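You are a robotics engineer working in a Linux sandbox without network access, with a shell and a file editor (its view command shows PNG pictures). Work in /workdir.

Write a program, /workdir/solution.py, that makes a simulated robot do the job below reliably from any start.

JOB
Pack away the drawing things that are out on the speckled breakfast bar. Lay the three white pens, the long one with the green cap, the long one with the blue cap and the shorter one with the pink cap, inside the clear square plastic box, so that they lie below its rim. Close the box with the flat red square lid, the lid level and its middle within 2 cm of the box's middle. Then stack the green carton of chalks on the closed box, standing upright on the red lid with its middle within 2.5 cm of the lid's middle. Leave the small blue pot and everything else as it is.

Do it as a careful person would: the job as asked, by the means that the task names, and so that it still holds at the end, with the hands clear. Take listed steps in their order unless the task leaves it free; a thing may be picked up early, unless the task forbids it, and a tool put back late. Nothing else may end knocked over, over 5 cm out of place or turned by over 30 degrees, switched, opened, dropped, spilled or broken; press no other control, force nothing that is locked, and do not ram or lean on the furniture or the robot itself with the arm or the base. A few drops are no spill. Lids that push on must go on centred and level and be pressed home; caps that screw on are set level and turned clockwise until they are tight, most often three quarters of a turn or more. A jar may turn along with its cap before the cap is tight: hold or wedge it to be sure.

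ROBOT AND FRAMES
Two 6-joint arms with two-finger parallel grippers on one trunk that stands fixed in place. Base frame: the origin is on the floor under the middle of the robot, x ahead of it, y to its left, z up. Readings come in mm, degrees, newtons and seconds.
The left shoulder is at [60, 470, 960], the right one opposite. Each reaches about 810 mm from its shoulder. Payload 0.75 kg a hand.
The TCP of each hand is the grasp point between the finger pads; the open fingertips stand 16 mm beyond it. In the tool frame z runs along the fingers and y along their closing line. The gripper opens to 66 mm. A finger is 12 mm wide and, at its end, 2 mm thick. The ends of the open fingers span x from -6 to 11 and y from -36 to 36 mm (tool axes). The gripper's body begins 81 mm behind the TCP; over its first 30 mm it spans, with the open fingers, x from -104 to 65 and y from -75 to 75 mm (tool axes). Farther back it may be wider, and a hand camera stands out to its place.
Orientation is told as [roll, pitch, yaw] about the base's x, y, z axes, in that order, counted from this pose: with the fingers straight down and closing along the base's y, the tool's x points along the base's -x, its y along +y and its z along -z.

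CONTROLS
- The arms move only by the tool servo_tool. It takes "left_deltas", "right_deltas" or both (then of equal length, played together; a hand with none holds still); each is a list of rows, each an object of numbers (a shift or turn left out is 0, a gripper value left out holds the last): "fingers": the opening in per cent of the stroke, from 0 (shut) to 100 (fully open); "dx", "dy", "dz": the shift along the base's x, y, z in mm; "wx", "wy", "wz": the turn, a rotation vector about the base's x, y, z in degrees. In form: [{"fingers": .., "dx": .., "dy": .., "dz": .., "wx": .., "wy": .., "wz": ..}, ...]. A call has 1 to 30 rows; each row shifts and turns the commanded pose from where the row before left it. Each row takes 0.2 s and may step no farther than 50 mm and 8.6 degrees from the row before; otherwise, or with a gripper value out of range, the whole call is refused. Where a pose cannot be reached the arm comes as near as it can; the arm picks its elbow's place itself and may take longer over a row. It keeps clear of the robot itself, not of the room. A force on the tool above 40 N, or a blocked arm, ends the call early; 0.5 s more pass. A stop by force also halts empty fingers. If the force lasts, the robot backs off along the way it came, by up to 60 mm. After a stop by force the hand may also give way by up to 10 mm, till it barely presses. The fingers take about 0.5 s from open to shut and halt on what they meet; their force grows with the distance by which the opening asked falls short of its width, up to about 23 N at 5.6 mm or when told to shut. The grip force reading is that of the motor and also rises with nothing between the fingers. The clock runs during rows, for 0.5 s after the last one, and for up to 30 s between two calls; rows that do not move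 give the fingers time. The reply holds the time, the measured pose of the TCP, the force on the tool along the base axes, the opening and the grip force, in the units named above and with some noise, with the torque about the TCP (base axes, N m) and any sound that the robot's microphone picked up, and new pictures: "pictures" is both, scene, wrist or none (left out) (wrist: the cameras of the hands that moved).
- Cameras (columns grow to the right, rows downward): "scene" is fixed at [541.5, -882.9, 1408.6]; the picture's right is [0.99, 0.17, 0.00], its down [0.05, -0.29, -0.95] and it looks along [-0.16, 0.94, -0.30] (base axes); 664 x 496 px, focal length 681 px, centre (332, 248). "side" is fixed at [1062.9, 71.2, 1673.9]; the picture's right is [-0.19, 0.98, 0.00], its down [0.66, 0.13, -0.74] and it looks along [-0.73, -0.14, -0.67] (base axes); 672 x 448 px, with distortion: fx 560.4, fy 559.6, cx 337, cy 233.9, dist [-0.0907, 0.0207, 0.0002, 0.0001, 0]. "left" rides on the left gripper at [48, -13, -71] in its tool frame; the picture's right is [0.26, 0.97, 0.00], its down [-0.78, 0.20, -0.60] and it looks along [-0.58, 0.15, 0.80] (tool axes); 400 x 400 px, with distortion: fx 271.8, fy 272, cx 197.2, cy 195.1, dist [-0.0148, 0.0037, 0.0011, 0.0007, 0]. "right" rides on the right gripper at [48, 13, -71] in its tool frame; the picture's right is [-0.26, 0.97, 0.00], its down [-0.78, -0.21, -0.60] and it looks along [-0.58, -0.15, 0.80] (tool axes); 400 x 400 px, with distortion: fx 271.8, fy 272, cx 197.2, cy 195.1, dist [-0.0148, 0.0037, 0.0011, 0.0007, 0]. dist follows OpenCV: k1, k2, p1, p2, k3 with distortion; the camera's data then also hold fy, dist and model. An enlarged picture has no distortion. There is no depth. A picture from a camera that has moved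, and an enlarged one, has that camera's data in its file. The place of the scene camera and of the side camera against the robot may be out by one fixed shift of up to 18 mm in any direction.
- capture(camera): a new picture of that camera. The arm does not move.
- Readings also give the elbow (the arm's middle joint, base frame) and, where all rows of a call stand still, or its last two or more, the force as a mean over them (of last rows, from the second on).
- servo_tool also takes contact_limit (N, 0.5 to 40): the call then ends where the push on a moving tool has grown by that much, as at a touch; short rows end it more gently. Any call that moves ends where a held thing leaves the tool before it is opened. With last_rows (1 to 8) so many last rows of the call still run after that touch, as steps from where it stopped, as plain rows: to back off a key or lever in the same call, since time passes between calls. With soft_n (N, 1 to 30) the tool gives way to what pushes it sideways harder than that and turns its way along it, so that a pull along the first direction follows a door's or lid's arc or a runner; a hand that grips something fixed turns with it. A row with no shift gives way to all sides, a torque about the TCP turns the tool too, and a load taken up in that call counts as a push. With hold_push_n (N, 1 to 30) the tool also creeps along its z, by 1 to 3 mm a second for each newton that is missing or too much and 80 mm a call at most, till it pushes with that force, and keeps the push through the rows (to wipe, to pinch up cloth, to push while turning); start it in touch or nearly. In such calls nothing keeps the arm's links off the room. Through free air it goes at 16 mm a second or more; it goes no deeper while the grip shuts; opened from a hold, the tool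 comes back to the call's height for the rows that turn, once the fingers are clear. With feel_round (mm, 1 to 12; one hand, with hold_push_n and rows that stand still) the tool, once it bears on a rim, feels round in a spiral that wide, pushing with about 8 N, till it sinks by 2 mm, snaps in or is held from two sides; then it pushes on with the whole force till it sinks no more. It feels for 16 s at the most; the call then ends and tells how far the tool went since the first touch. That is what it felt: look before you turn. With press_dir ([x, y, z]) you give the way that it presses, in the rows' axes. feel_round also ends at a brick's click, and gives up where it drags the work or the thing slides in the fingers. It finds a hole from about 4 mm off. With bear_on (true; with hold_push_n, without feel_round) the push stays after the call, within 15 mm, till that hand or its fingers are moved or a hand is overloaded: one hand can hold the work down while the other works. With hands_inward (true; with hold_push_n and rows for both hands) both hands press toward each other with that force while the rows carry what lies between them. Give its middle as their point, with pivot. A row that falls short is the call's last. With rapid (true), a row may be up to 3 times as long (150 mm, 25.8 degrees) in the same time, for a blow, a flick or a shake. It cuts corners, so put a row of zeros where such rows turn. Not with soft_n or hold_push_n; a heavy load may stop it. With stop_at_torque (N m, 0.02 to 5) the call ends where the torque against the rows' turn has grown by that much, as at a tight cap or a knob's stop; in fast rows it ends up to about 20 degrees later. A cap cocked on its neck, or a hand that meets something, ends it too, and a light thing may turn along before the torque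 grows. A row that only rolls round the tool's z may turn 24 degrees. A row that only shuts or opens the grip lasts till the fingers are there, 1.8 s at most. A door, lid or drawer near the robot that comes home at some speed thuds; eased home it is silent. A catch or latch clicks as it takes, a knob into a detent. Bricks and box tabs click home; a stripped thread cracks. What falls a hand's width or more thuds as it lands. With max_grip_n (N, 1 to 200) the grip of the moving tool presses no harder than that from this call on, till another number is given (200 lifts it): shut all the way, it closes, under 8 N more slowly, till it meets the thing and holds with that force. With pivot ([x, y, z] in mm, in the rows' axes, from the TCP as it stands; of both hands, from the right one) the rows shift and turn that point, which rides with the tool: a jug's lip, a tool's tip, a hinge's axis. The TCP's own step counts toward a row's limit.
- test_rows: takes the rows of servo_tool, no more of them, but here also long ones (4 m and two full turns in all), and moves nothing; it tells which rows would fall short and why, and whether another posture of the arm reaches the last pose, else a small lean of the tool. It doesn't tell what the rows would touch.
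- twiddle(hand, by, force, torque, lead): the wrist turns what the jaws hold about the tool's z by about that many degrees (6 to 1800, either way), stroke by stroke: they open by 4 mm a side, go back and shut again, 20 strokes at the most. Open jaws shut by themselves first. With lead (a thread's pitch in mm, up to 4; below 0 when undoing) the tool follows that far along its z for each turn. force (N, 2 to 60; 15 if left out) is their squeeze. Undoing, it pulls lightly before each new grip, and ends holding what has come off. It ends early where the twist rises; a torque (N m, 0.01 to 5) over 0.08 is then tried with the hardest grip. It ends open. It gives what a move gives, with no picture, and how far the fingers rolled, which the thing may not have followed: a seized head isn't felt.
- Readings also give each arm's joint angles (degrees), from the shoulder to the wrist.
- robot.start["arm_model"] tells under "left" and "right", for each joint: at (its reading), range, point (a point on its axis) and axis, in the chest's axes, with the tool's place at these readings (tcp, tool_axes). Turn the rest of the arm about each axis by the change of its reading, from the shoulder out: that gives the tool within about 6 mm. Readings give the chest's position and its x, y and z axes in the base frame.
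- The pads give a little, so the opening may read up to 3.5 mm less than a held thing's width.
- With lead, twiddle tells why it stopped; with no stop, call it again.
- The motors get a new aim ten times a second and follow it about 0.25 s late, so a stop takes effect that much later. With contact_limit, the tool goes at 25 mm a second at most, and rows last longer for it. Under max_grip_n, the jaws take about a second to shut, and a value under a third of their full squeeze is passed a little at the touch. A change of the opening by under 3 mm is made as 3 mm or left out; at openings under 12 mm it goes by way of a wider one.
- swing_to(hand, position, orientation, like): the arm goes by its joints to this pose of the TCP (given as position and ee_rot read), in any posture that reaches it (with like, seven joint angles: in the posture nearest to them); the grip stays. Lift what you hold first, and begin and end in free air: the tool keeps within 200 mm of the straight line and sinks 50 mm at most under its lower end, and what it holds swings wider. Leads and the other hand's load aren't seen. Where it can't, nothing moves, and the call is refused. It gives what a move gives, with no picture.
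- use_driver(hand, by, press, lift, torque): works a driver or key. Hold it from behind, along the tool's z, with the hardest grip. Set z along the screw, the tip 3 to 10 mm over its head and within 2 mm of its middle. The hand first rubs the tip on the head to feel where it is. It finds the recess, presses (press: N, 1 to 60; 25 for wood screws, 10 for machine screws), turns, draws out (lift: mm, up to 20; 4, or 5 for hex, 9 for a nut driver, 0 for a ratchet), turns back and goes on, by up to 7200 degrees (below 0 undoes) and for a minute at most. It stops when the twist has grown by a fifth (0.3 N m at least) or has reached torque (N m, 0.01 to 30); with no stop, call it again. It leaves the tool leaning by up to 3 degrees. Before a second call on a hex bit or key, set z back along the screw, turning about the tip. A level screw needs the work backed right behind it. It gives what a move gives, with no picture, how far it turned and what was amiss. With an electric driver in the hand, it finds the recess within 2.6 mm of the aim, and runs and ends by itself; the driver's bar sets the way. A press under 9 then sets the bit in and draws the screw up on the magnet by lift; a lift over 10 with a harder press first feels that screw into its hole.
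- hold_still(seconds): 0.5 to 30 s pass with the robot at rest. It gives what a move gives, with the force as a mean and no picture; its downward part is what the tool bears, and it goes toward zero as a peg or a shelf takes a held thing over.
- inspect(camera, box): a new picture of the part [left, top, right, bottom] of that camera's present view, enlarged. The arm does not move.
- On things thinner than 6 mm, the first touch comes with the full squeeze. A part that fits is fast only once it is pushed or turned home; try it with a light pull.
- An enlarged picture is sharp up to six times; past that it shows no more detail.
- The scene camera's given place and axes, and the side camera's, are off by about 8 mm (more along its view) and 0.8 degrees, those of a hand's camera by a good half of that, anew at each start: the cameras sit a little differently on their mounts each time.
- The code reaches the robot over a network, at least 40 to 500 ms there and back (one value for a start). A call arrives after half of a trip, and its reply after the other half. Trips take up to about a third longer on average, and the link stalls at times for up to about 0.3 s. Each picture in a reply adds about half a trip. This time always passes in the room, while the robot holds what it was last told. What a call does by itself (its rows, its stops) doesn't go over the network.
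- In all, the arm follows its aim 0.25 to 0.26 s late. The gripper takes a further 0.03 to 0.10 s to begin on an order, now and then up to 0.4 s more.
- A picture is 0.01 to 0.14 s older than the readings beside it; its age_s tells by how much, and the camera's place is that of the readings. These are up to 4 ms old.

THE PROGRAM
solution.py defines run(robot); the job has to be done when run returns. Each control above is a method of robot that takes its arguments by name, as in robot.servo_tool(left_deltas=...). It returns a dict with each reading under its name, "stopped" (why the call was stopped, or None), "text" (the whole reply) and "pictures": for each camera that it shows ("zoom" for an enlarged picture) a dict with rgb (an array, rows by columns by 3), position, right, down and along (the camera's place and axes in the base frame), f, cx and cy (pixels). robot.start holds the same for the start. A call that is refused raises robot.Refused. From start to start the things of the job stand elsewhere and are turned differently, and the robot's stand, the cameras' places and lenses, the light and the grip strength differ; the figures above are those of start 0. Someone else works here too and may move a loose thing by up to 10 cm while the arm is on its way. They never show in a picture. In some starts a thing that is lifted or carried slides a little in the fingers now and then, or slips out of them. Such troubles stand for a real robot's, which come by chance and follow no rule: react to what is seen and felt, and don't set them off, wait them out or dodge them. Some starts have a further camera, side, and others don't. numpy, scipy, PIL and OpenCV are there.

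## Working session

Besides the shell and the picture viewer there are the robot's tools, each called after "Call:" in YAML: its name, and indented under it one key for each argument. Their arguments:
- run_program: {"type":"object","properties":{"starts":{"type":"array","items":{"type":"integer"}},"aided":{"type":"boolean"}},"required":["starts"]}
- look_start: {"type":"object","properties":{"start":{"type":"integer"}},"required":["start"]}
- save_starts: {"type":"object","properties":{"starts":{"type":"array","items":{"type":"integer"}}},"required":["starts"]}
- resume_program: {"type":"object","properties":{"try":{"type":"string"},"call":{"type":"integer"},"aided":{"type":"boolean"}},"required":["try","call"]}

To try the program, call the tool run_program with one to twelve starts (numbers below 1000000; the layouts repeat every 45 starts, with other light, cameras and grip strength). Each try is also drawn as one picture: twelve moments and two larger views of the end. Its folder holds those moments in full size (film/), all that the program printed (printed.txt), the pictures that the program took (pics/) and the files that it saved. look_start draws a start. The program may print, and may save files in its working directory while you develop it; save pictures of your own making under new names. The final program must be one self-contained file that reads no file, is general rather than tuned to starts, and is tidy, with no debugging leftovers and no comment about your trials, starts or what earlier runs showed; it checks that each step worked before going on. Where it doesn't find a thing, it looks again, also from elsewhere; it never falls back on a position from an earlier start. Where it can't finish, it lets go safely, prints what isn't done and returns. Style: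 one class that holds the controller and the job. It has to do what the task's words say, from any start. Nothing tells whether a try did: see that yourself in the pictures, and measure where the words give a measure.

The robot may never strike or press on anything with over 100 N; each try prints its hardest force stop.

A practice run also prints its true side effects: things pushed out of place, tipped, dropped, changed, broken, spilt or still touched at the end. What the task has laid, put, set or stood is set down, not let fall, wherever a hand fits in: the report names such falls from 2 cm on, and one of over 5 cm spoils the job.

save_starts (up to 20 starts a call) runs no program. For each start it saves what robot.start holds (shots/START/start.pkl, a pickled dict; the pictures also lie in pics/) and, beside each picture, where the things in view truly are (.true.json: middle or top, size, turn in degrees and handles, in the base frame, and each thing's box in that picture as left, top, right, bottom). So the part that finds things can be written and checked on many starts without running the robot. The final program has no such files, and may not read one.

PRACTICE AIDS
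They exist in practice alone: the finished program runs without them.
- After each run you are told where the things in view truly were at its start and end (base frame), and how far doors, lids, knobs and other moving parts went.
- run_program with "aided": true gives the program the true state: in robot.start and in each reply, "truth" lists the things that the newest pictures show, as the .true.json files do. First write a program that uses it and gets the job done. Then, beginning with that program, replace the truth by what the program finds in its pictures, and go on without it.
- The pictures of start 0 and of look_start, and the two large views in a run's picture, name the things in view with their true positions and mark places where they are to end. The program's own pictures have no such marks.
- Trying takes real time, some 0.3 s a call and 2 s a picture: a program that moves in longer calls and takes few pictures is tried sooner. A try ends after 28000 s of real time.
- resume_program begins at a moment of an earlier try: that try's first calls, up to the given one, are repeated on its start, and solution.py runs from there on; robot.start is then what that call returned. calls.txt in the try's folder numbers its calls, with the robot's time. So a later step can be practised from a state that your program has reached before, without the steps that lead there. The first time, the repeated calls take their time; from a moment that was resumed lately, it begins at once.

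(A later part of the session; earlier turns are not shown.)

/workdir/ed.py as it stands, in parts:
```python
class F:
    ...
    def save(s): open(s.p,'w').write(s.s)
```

View /workdir/runs/026_start32/film.png

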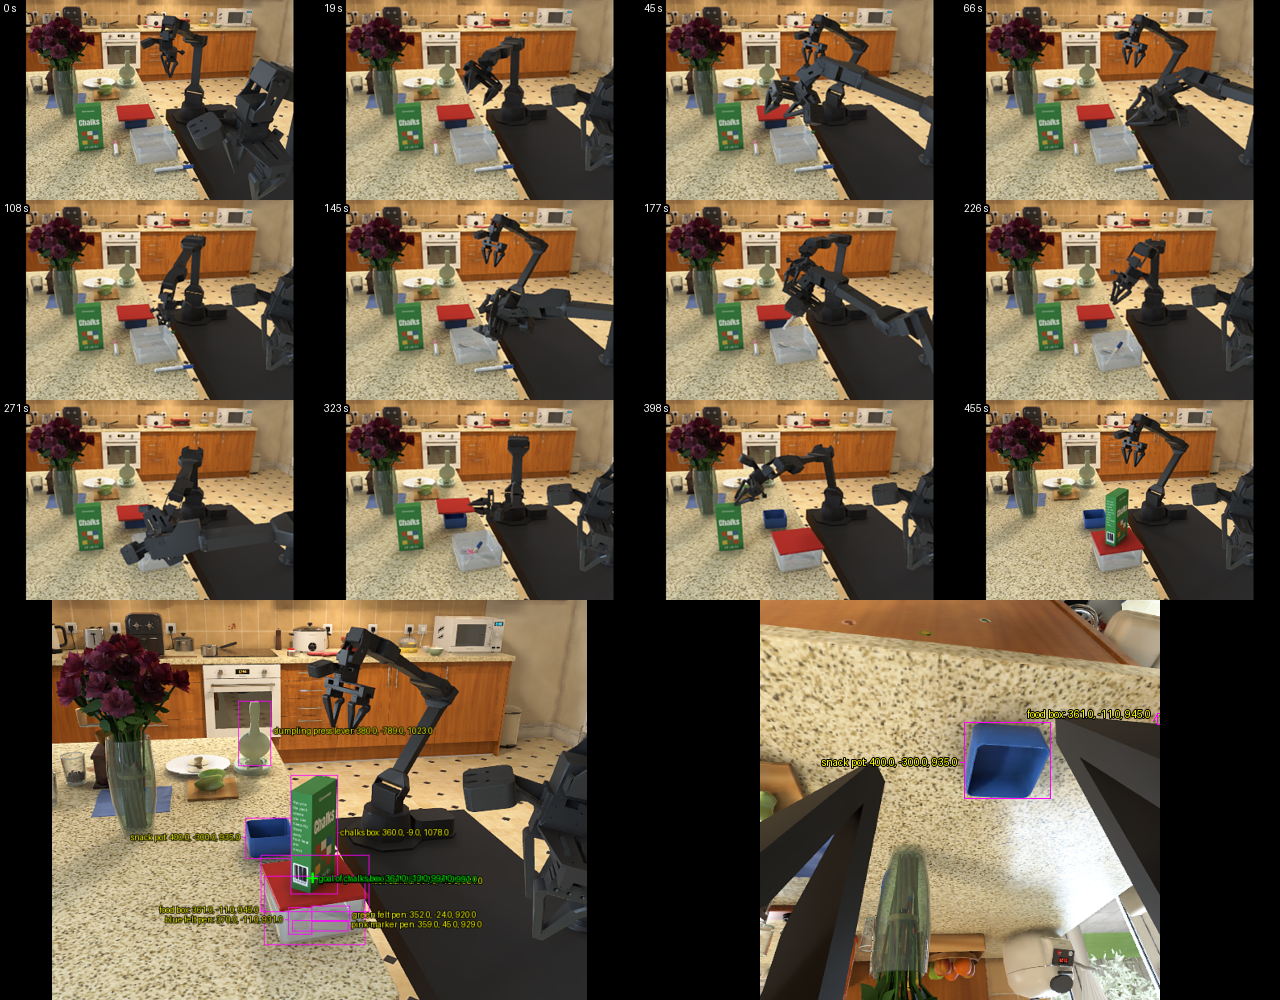

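Call:
run_program:
  starts: [35,36,37,38,39]
  aided: false

```text
start 35: the program ran to its end; ended at 457 s after 210 calls; force stops 0; side effects: none; picture: runs/027_start35/film.png
truly, at the start (base frame, mm): green felt pen middle [312.0, -180.0, 916.0], turned 90.0 degrees; food box middle [340.0, -66.0, 945.0], turned -180.0 degrees; blue felt pen middle [312.0, 70.0, 916.0], turned 90.0 degrees; pink marker pen middle [500.0, -98.0, 917.0], turned 0.0 degrees; food box lid middle [400.0, -300.0, 966.0], turned 0.0 degrees; chalks box middle [650.0, -162.0, 1000.0], turned 0.0 degrees; snack pot middle [400.0, -300.0, 935.0], turned 0.0 degrees
truly, at the end (base frame, mm): green felt pen middle [342.0, -63.0, 920.0], turned 47.0 degrees; food box middle [340.0, -66.0, 945.0], turned -180.0 degrees; blue felt pen middle [348.0, -64.0, 933.0], turned 135.0 degrees; pink marker pen middle [280.0, -78.0, 921.0], turned 4.0 degrees; food box lid middle [340.0, -63.0, 981.0], turned 0.0 degrees; chalks box middle [339.0, -63.0, 1078.0], turned -10.0 degrees; snack pot middle [400.0, -300.0, 935.0], turned 0.0 degrees; dumpling press lever middle [380.0, -789.0, 1023.0], turned to 105.0 degrees (shut 0.0, open 105.0)
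truly, parts that move: dumpling press lever turns from 0 (shut) to 105 (open) degrees: 105 at the start, 105 to 105 on the way, 105 at the end; near bar stool seat turns from -180 (shut) to 180 (open) degrees: -0 at the start, -0 to -0 on the way, -0 at the end
The pens are in the box, the lid is on and the carton stands on it.

start 36: the program ran to its end; ended at 408 s after 201 calls; force stops 0; side effects: none; picture: runs/027_start36/film.png
truly, at the start (base frame, mm): green felt pen middle [312.0, -180.0, 916.0], turned 90.0 degrees; food box middle [342.0, -60.0, 945.0], turned -7.0 degrees; blue felt pen middle [312.0, 70.0, 916.0], turned 90.0 degrees; pink marker pen middle [500.0, -98.0, 917.0], turned 0.0 degrees; food box lid middle [400.0, -300.0, 966.0], turned 0.0 degrees; chalks box middle [654.0, -72.0, 1000.0], turned 0.0 degrees; snack pot middle [400.0, -300.0, 935.0], turned 0.0 degrees
truly, at the end (base frame, mm): green felt pen middle [334.0, -68.0, 920.0], turned 41.0 degrees; food box middle [342.0, -60.0, 945.0], turned -7.0 degrees; blue felt pen middle [351.0, -62.0, 931.0], turned 122.0 degrees; pink marker pen middle [366.0, -1.0, 921.0], turned 80.0 degrees; food box lid middle [343.0, -63.0, 981.0], turned -7.0 degrees; chalks box middle [342.0, -61.0, 1078.0], turned -20.0 degrees; snack pot middle [400.0, -300.0, 935.0], turned 0.0 degrees; dumpling press lever middle [380.0, -789.0, 1023.0], turned to 105.0 degrees (shut 0.0, open 105.0)
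truly, parts that move: dumpling press lever turns from 0 (shut) to 105 (open) degrees: 105 at the start, 105 to 105 on the way, 105 at the end; near bar stool seat turns from -180 (shut) to 180 (open) degrees: -0 at the start, -0 to -0 on the way, -0 at the end
The pens are in the box, the lid is on and the carton stands on it.

start 37: the program ran to its end; ended at 558 s after 265 calls; force stops 0; side effects: none; picture: runs/027_start37/film.png
truly, at the start (base frame, mm): green felt pen middle [362.0, -30.0, 916.0], turned 90.0 degrees; food box middle [439.0, 87.0, 945.0], turned -14.0 degrees; blue felt pen middle [362.0, 220.0, 916.0], turned 90.0 degrees; pink marker pen middle [550.0, 52.0, 917.0], turned 0.0 degrees; food box lid middle [450.0, -150.0, 966.0], turned 0.0 degrees; chalks box middle [620.0, 115.0, 1000.0], turned 0.0 degrees; snack pot middle [450.0, -150.0, 935.0], turned 0.0 degrees
truly, at the end (base frame, mm): green felt pen middle [393.0, 105.0, 920.0], turned 118.0 degrees; food box middle [400.0, 96.0, 945.0], turned -14.0 degrees; blue felt pen middle [404.0, 92.0, 931.0], turned 34.0 degrees; pink marker pen middle [384.0, 66.0, 929.0], turned 31.0 degrees; food box lid middle [398.0, 97.0, 981.0], turned -13.0 degrees; chalks box middle [397.0, 95.0, 1078.0], turned 20.0 degrees; dumpling press lever middle [430.0, -639.0, 1023.0], turned to 105.0 degrees (shut 0.0, open 105.0); snack pot middle [450.0, -150.0, 935.0], turned 0.0 degrees; lettuce heart middle [571.0, -516.0, 940.0], turned 3.0 degrees
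truly, parts that move: dumpling press lever turns from 0 (shut) to 105 (open) degrees: 105 at the start, 105 to 105 on the way, 105 at the end; near bar stool seat turns from -180 (shut) to 180 (open) degrees: -0 at the start, -0 to -0 on the way, -0 at the end
Trouble: the pink pen has slid in the fingers.
The pens are in the box, the lid is on and the carton stands on it.

start 38: the program ran to its end; ended at 429 s after 198 calls; force stops 0; side effects: none; picture: runs/027_start38/film.png
truly, at the start (base frame, mm): green felt pen middle [312.0, -230.0, 916.0], turned 90.0 degrees; food box middle [388.0, -84.0, 945.0], turned -6.0 degrees; blue felt pen middle [312.0, 20.0, 916.0], turned 90.0 degrees; pink marker pen middle [500.0, -148.0, 917.0], turned 0.0 degrees; food box lid middle [400.0, -350.0, 966.0], turned 0.0 degrees; chalks box middle [593.0, -123.0, 1000.0], turned 0.0 degrees; snack pot middle [400.0, -350.0, 935.0], turned 0.0 degrees; bunch of chrysanthemums middle [690.0, -481.0, 1142.0], turned 0.0 degrees
truly, at the end (base frame, mm): green felt pen middle [391.0, -84.0, 920.0], turned 129.0 degrees; food box middle [388.0, -82.0, 945.0], turned -5.0 degrees; blue felt pen middle [383.0, -77.0, 932.0], turned 41.0 degrees; pink marker pen middle [411.0, -71.0, 933.0], turned 39.0 degrees; food box lid middle [390.0, -82.0, 981.0], turned -5.0 degrees; chalks box middle [387.0, -79.0, 1078.0], turned -10.0 degrees; snack pot middle [400.0, -350.0, 935.0], turned 0.0 degrees
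truly, parts that move: near bar stool seat turns from -180 (shut) to 180 (open) degrees: -0 at the start, -0 to -0 on the way, -0 at the end
The pens are in the box, the lid is on and the carton stands on it.

start 39: the program ran to its end; ended at 579 s after 253 calls; force stops 0; side effects: none; picture: runs/027_start39/film.png
truly, at the start (base frame, mm): green felt pen middle [362.0, -180.0, 916.0], turned 90.0 degrees; food box middle [432.0, -74.0, 945.0], turned -178.0 degrees; blue felt pen middle [362.0, 70.0, 916.0], turned 90.0 degrees; pink marker pen middle [550.0, -98.0, 917.0], turned 0.0 degrees; food box lid middle [450.0, -300.0, 966.0], turned 0.0 degrees; chalks box middle [636.0, -126.0, 1000.0], turned 0.0 degrees; snack pot middle [450.0, -300.0, 935.0], turned 0.0 degrees
truly, at the end (base frame, mm): green felt pen middle [395.0, -77.0, 920.0], turned 141.0 degrees; food box middle [392.0, -76.0, 945.0], turned -179.0 degrees; blue felt pen middle [389.0, -69.0, 932.0], turned 45.0 degrees; pink marker pen middle [342.0, -91.0, 929.0], turned 20.0 degrees; food box lid middle [391.0, -74.0, 981.0], turned 1.0 degrees; chalks box middle [390.0, -70.0, 1078.0], turned -19.0 degrees; snack pot middle [450.0, -300.0, 935.0], turned 0.0 degrees
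truly, parts that move: near bar stool seat turns from -180 (shut) to 180 (open) degrees: -0 at the start, -0 to -0 on the way, -0 at the end
The pens are in the box, the lid is on and the carton stands on it.
```

```bash
cd /workdir && md5sum solution.py v/final_a.py
```

```text
f026960134dd1830d09644d12c56f2fd  solution.py
f026960134dd1830d09644d12c56f2fd  v/final_a.py
```

Call:
run_program:
  starts: [40,41,42,43,44]
  aided: false

```text
start 40: the program ran to its end; ended at 482 s after 232 calls; force stops 0; side effects: none; picture: runs/028_start40/film.png
truly, at the start (base frame, mm): green felt pen middle [312.0, -180.0, 916.0], turned 90.0 degrees; food box middle [374.0, -67.0, 945.0], turned -74.0 degrees; blue felt pen middle [312.0, 70.0, 916.0], turned 90.0 degrees; pink marker pen middle [500.0, -98.0, 917.0], turned 0.0 degrees; food box lid middle [400.0, -300.0, 966.0], turned 0.0 degrees; chalks box middle [567.0, -129.0, 1000.0], turned 0.0 degrees; snack pot middle [400.0, -300.0, 935.0], turned 0.0 degrees; bunch of chrysanthemums middle [690.0, -431.0, 1142.0], turned 0.0 degrees
truly, at the end (base frame, mm): green felt pen middle [335.0, -75.0, 920.0], turned 151.0 degrees; food box middle [336.0, -78.0, 945.0], turned -74.0 degrees; blue felt pen middle [326.0, -65.0, 932.0], turned 54.0 degrees; pink marker pen middle [331.0, -74.0, 947.0], turned 8.0 degrees; food box lid middle [338.0, -81.0, 981.0], turned 15.0 degrees; chalks box middle [337.0, -77.0, 1078.0], turned -1.0 degrees; snack pot middle [400.0, -300.0, 935.0], turned 0.0 degrees
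truly, parts that move: near bar stool seat turns from -180 (shut) to 180 (open) degrees: -0 at the start, -0 to -0 on the way, -0 at the end
The pens are in the box, the lid is on and the carton stands on it.

start 41: the program ran to its end; ended at 480 s after 197 calls; force stops 0; side effects: none; picture: runs/028_start41/film.png
truly, at the start (base frame, mm): green felt pen middle [362.0, -230.0, 916.0], turned 90.0 degrees; food box middle [396.0, -85.0, 945.0], turned 98.0 degrees; blue felt pen middle [362.0, 20.0, 916.0], turned 90.0 degrees; pink marker pen middle [550.0, -148.0, 917.0], turned 0.0 degrees; food box lid middle [450.0, -350.0, 966.0], turned 0.0 degrees; chalks box middle [711.0, -247.0, 1000.0], turned 0.0 degrees; snack pot middle [450.0, -350.0, 935.0], turned 0.0 degrees
truly, at the end (base frame, mm): green felt pen middle [402.0, -89.0, 920.0], turned 142.0 degrees; food box middle [399.0, -92.0, 945.0], turned 97.0 degrees; blue felt pen middle [412.0, -102.0, 931.0], turned 54.0 degrees; pink marker pen middle [403.0, -143.0, 928.0], turned 84.0 degrees; food box lid middle [400.0, -92.0, 981.0], turned 9.0 degrees; chalks box middle [399.0, -89.0, 1078.0], turned 29.0 degrees; snack pot middle [450.0, -350.0, 935.0], turned 0.0 degrees
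truly, parts that move: near bar stool seat turns from -180 (shut) to 180 (open) degrees: -0 at the start, -0 to -0 on the way, -0 at the end
The pens are in the box, the lid is on and the carton stands on it.

start 42: the program ran to its end; ended at 518 s after 230 calls; force stops 0; side effects: none; picture: runs/028_start42/film.png
truly, at the start (base frame, mm): green felt pen middle [312.0, 20.0, 916.0], turned 90.0 degrees; food box middle [345.0, 139.0, 945.0], turned -177.0 degrees; blue felt pen middle [312.0, 270.0, 916.0], turned 90.0 degrees; pink marker pen middle [500.0, 102.0, 917.0], turned 0.0 degrees; food box lid middle [400.0, -100.0, 966.0], turned 0.0 degrees; chalks box middle [492.0, 18.0, 1000.0], turned 0.0 degrees; dumpling press lever middle [380.0, -589.0, 1023.0], turned to 105.0 degrees (shut 0.0, open 105.0); lettuce heart middle [514.0, -524.0, 942.0], turned 0.0 degrees; lettuce heart middle [521.0, -466.0, 940.0], turned 3.0 degrees; dumpling press middle [380.0, -692.0, 935.0], turned 0.0 degrees; salad board middle [515.0, -490.0, 915.0], turned 0.0 degrees; snack pot middle [400.0, -100.0, 935.0], turned 0.0 degrees; filled dumpling wrapper middle [550.0, -655.0, 931.0], turned 0.0 degrees; blue-sprig dumpling plate middle [550.0, -690.0, 919.0], turned 86.0 degrees; filled dumpling wrapper middle [550.0, -725.0, 931.0], turned 0.0 degrees
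truly, at the end (base frame, mm): green felt pen middle [345.0, 148.0, 920.0], turned 143.0 degrees; food box middle [344.0, 142.0, 945.0], turned -177.0 degrees; blue felt pen middle [348.0, 139.0, 933.0], turned -136.0 degrees; pink marker pen middle [368.0, 124.0, 941.0], turned -44.0 degrees; food box lid middle [340.0, 146.0, 981.0], turned 3.0 degrees; chalks box middle [338.0, 141.0, 1078.0], turned 18.0 degrees; dumpling press lever middle [380.0, -589.0, 1023.0], turned to 105.0 degrees (shut 0.0, open 105.0); lettuce heart middle [521.0, -466.0, 940.0], turned 3.0 degrees; lettuce heart middle [514.0, -524.0, 942.0], turned 0.0 degrees; salad board middle [515.0, -490.0, 915.0], turned 0.0 degrees; dumpling press middle [380.0, -692.0, 935.0], turned 0.0 degrees; snack pot middle [400.0, -100.0, 935.0], turned 0.0 degrees
truly, parts that move: dumpling press lever turns from 0 (shut) to 105 (open) degrees: 105 at the start, 105 to 105 on the way, 105 at the end; near bar stool seat turns from -180 (shut) to 180 (open) degrees: -0 at the start, -0 to -0 on the way, -0 at the end
Trouble: not seen where expected: the blue pen.
Trouble: the carton has slid in the fingers.
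The pens are in the box, the lid is on and the carton stands on it.

start 43: the program ran to its end; ended at 440 s after 213 calls; force stops 0; side effects: none; picture: runs/028_start43/film.png
truly, at the start (base frame, mm): green felt pen middle [312.0, -230.0, 916.0], turned 90.0 degrees; food box middle [379.0, -110.0, 945.0], turned 21.0 degrees; blue felt pen middle [312.0, 20.0, 916.0], turned 90.0 degrees; pink marker pen middle [500.0, -148.0, 917.0], turned 0.0 degrees; food box lid middle [400.0, -350.0, 966.0], turned 0.0 degrees; chalks box middle [600.0, -196.0, 1000.0], turned 0.0 degrees; snack pot middle [400.0, -350.0, 935.0], turned 0.0 degrees; bunch of chrysanthemums middle [690.0, -481.0, 1142.0], turned 0.0 degrees
truly, at the end (base frame, mm): green felt pen middle [338.0, -126.0, 920.0], turned 65.0 degrees; food box middle [342.0, -124.0, 945.0], turned 21.0 degrees; blue felt pen middle [337.0, -123.0, 934.0], turned -25.0 degrees; pink marker pen middle [352.0, -99.0, 941.0], turned 69.0 degrees; food box lid middle [343.0, -122.0, 981.0], turned 21.0 degrees; chalks box middle [343.0, -118.0, 1078.0], turned 31.0 degrees; snack pot middle [400.0, -350.0, 935.0], turned 0.0 degrees
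truly, parts that move: near bar stool seat turns from -180 (shut) to 180 (open) degrees: -0 at the start, -0 to -0 on the way, -0 at the end
The pens are in the box, the lid is on and the carton stands on it.

start 44: the program ran to its end; ended at 463 s after 203 calls; force stops 0; side effects: none; picture: runs/028_start44/film.png
truly, at the start (base frame, mm): green felt pen middle [312.0, 20.0, 916.0], turned 90.0 degrees; food box middle [352.0, 171.0, 945.0], turned -91.0 degrees; blue felt pen middle [312.0, 270.0, 916.0], turned 90.0 degrees; pink marker pen middle [500.0, 102.0, 917.0], turned 0.0 degrees; food box lid middle [400.0, -100.0, 966.0], turned 0.0 degrees; chalks box middle [617.0, 6.0, 1000.0], turned 0.0 degrees; dumpling press lever middle [380.0, -589.0, 1023.0], turned to 105.0 degrees (shut 0.0, open 105.0); lettuce heart middle [514.0, -524.0, 942.0], turned 0.0 degrees; lettuce heart middle [521.0, -466.0, 940.0], turned 3.0 degrees; dumpling press middle [380.0, -692.0, 935.0], turned 0.0 degrees; salad board middle [515.0, -490.0, 915.0], turned 0.0 degrees; filled dumpling wrapper middle [550.0, -655.0, 931.0], turned 0.0 degrees; blue-sprig dumpling plate middle [550.0, -690.0, 919.0], turned 86.0 degrees; snack pot middle [400.0, -100.0, 935.0], turned 0.0 degrees; filled dumpling wrapper middle [550.0, -725.0, 931.0], turned 0.0 degrees
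truly, at the end (base frame, mm): green felt pen middle [346.0, 179.0, 920.0], turned 133.0 degrees; food box middle [352.0, 171.0, 945.0], turned -91.0 degrees; blue felt pen middle [358.0, 168.0, 931.0], turned 37.0 degrees; pink marker pen middle [369.0, 150.0, 941.0], turned -47.0 degrees; food box lid middle [352.0, 174.0, 981.0], turned -1.0 degrees; chalks box middle [352.0, 171.0, 1078.0], turned 19.0 degrees; dumpling press lever middle [380.0, -589.0, 1023.0], turned to 105.0 degrees (shut 0.0, open 105.0); lettuce heart middle [521.0, -466.0, 940.0], turned 3.0 degrees; lettuce heart middle [514.0, -524.0, 942.0], turned 0.0 degrees; salad board middle [515.0, -490.0, 915.0], turned 0.0 degrees; dumpling press middle [380.0, -692.0, 935.0], turned 0.0 degrees; snack pot middle [400.0, -100.0, 935.0], turned 0.0 degrees
truly, parts that move: dumpling press lever turns from 0 (shut) to 105 (open) degrees: 105 at the start, 105 to 105 on the way, 105 at the end; near bar stool seat turns from -180 (shut) to 180 (open) degrees: -0 at the start, -0 to -0 on the way, -0 at the end
The pens are in the box, the lid is on and the carton stands on it.
```

```bash
cd /workdir; python3 - <<'E'
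import numpy as np, glob
from PIL import Image, ImageDraw
# start: box0, box, yaw, green, blue, pink, lid, carton (from the run reports)
D={30:((346,-55),(346,-56),-84,(340,-54,920),(347,-65,933),(362,-5,921),(347,-57),(346,-55)),
31:((338,-46),(338,-46),-174,(329,-38,920),(339,-47,920),(329,6,929),(337,-46),(335,-45)),
32:((364,-53),(361,-11),-176,(352,-24,920),(370,-11,931),(359,45,929),(361,-13),(360,-9)),
33:((353,-46),(353,-46),98,(353,-44,920),(364,-53,933),(301,-73,921),(353,-47),(353,-46)),
34:((367,149),(367,149),-108,(360,152,920),(361,144,933),(420,107,921),(365,148),(363,146)),
35:((340,-66),(340,-66),-180,(342,-63,920),(348,-64,933),(280,-78,921),(340,-63),(339,-63)),
36:((342,-60),(342,-60),-7,(334,-68,920),(351,-62,931),(366,-1,921),(343,-63),(342,-61)),
37:((439,87),(400,96),-14,(393,105,920),(404,92,931),(384,66,929),(398,97),(397,95)),
38:((388,-84),(388,-82),-5,(391,-84,920),(383,-77,932),(411,-71,933),(390,-82),(387,-79)),
39:((432,-74),(392,-76),-179,(395,-77,920),(389,-69,932),(342,-91,929),(391,-74),(390,-70)),
40:((374,-67),(336,-78),-74,(335,-75,920),(326,-65,932),(331,-74,947),(338,-81),(337,-77)),
41:((396,-85),(399,-92),97,(402,-89,920),(412,-102,931),(403,-143,928),(400,-92),(399,-89)),
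42:((345,139),(344,142),-177,(345,148,920),(348,139,933),(368,124,941),(340,146),(338,141)),
43:((379,-110),(342,-124),21,(338,-126,920),(337,-123,934),(352,-99,941),(343,-122),(343,-118)),
44:((352,171),(352,171),-91,(346,179,920),(358,168,931),(369,150,941),(352,174),(352,171))}
n=lambda a,b:np.hypot(*np.subtract(a,b))
for s,(b0,b,y,g,bl,p,l,c) in D.items():
    a=np.radians(y); R=np.array([[np.cos(a),np.sin(a)],[-np.sin(a),np.cos(a)]])
    print(s,'box moved %4.1f'%n(b0,b),'pens off middle (<72) %2.0f'%max(np.abs(R@np.subtract(x[:2],b)).max() for x in (g,bl,p)),'z',max(x[2] for x in (g,bl,p)),'lid-box %.1f'%n(l,b),'carton-lid %.1f'%n(c,l))
fs=sorted(glob.glob('runs/02[678]_*/film.png'),key=lambda f:f.split('start')[1])
out=Image.new('RGB',(5*320,3*300))
for k,f in enumerate(fs):
    im=Image.open(f).convert('RGB').crop((985,400,1255,600)).resize((320,300)); ImageDraw.Draw(im).text((5,285),f.split('start')[1][:2],fill='yellow'); out.paste(im,(k%5*320,k//5*300))
out.save('v/ends.png')
E
for d in runs/02[678]_*; do cmp $d/solution.py solution.py; done; echo same-file-checked
```

```text
30 box moved  1.0 pens off middle (<72) 49 z 933 lid-box 1.4 carton-lid 2.2
31 box moved  0.0 pens off middle (<72) 53 z 929 lid-box 1.0 carton-lid 2.2
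32 box moved 42.1 pens off middle (<72) 56 z 931 lid-box 2.0 carton-lid 4.1
33 box moved  0.0 pens off middle (<72) 55 z 933 lid-box 1.0 carton-lid 1.0
34 box moved  0.0 pens off middle (<72) 63 z 933 lid-box 2.2 carton-lid 2.8
35 box moved  0.0 pens off middle (<72) 60 z 933 lid-box 3.0 carton-lid 1.0
36 box moved  0.0 pens off middle (<72) 61 z 931 lid-box 3.2 carton-lid 2.2
37 box moved 40.0 pens off middle (<72) 33 z 931 lid-box 2.2 carton-lid 2.2
38 box moved  2.0 pens off middle (<72) 22 z 933 lid-box 2.0 carton-lid 4.2
39 box moved 40.0 pens off middle (<72) 50 z 932 lid-box 2.2 carton-lid 4.1
40 box moved 39.6 pens off middle (<72) 15 z 947 lid-box 3.6 carton-lid 4.1
41 box moved  7.6 pens off middle (<72) 51 z 931 lid-box 1.0 carton-lid 3.2
42 box moved  3.2 pens off middle (<72) 23 z 941 lid-box 5.7 carton-lid 5.4
43 box moved 39.6 pens off middle (<72) 20 z 941 lid-box 2.2 carton-lid 4.0
44 box moved  0.0 pens off middle (<72) 21 z 941 lid-box 3.0 carton-lid 3.0
same-file-checked
```

View /workdir/v/ends.png

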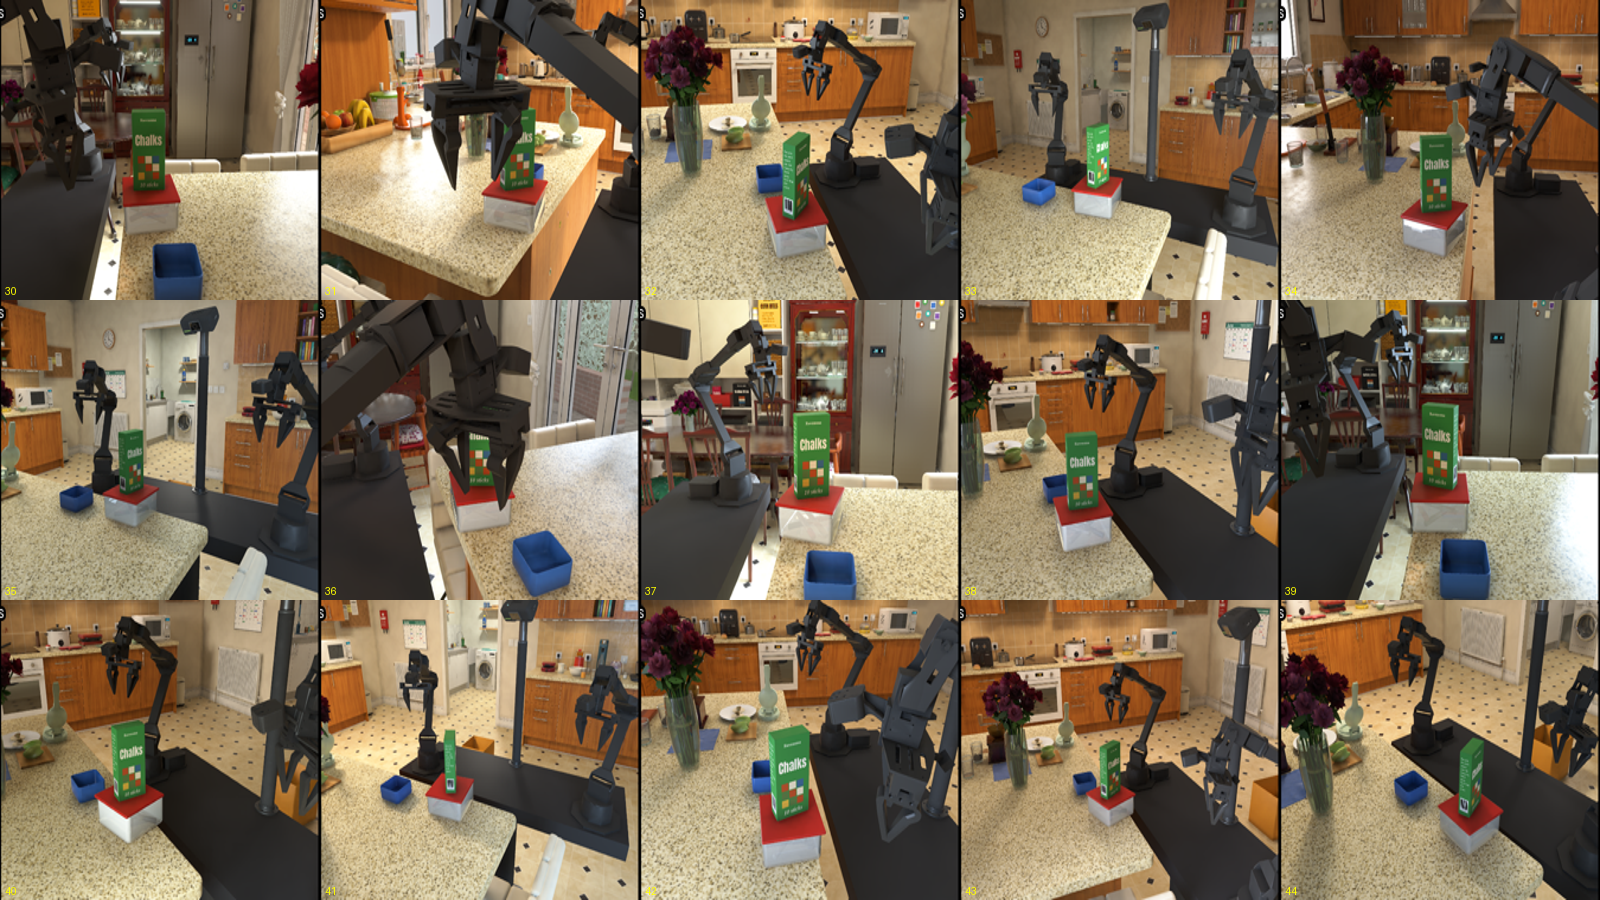

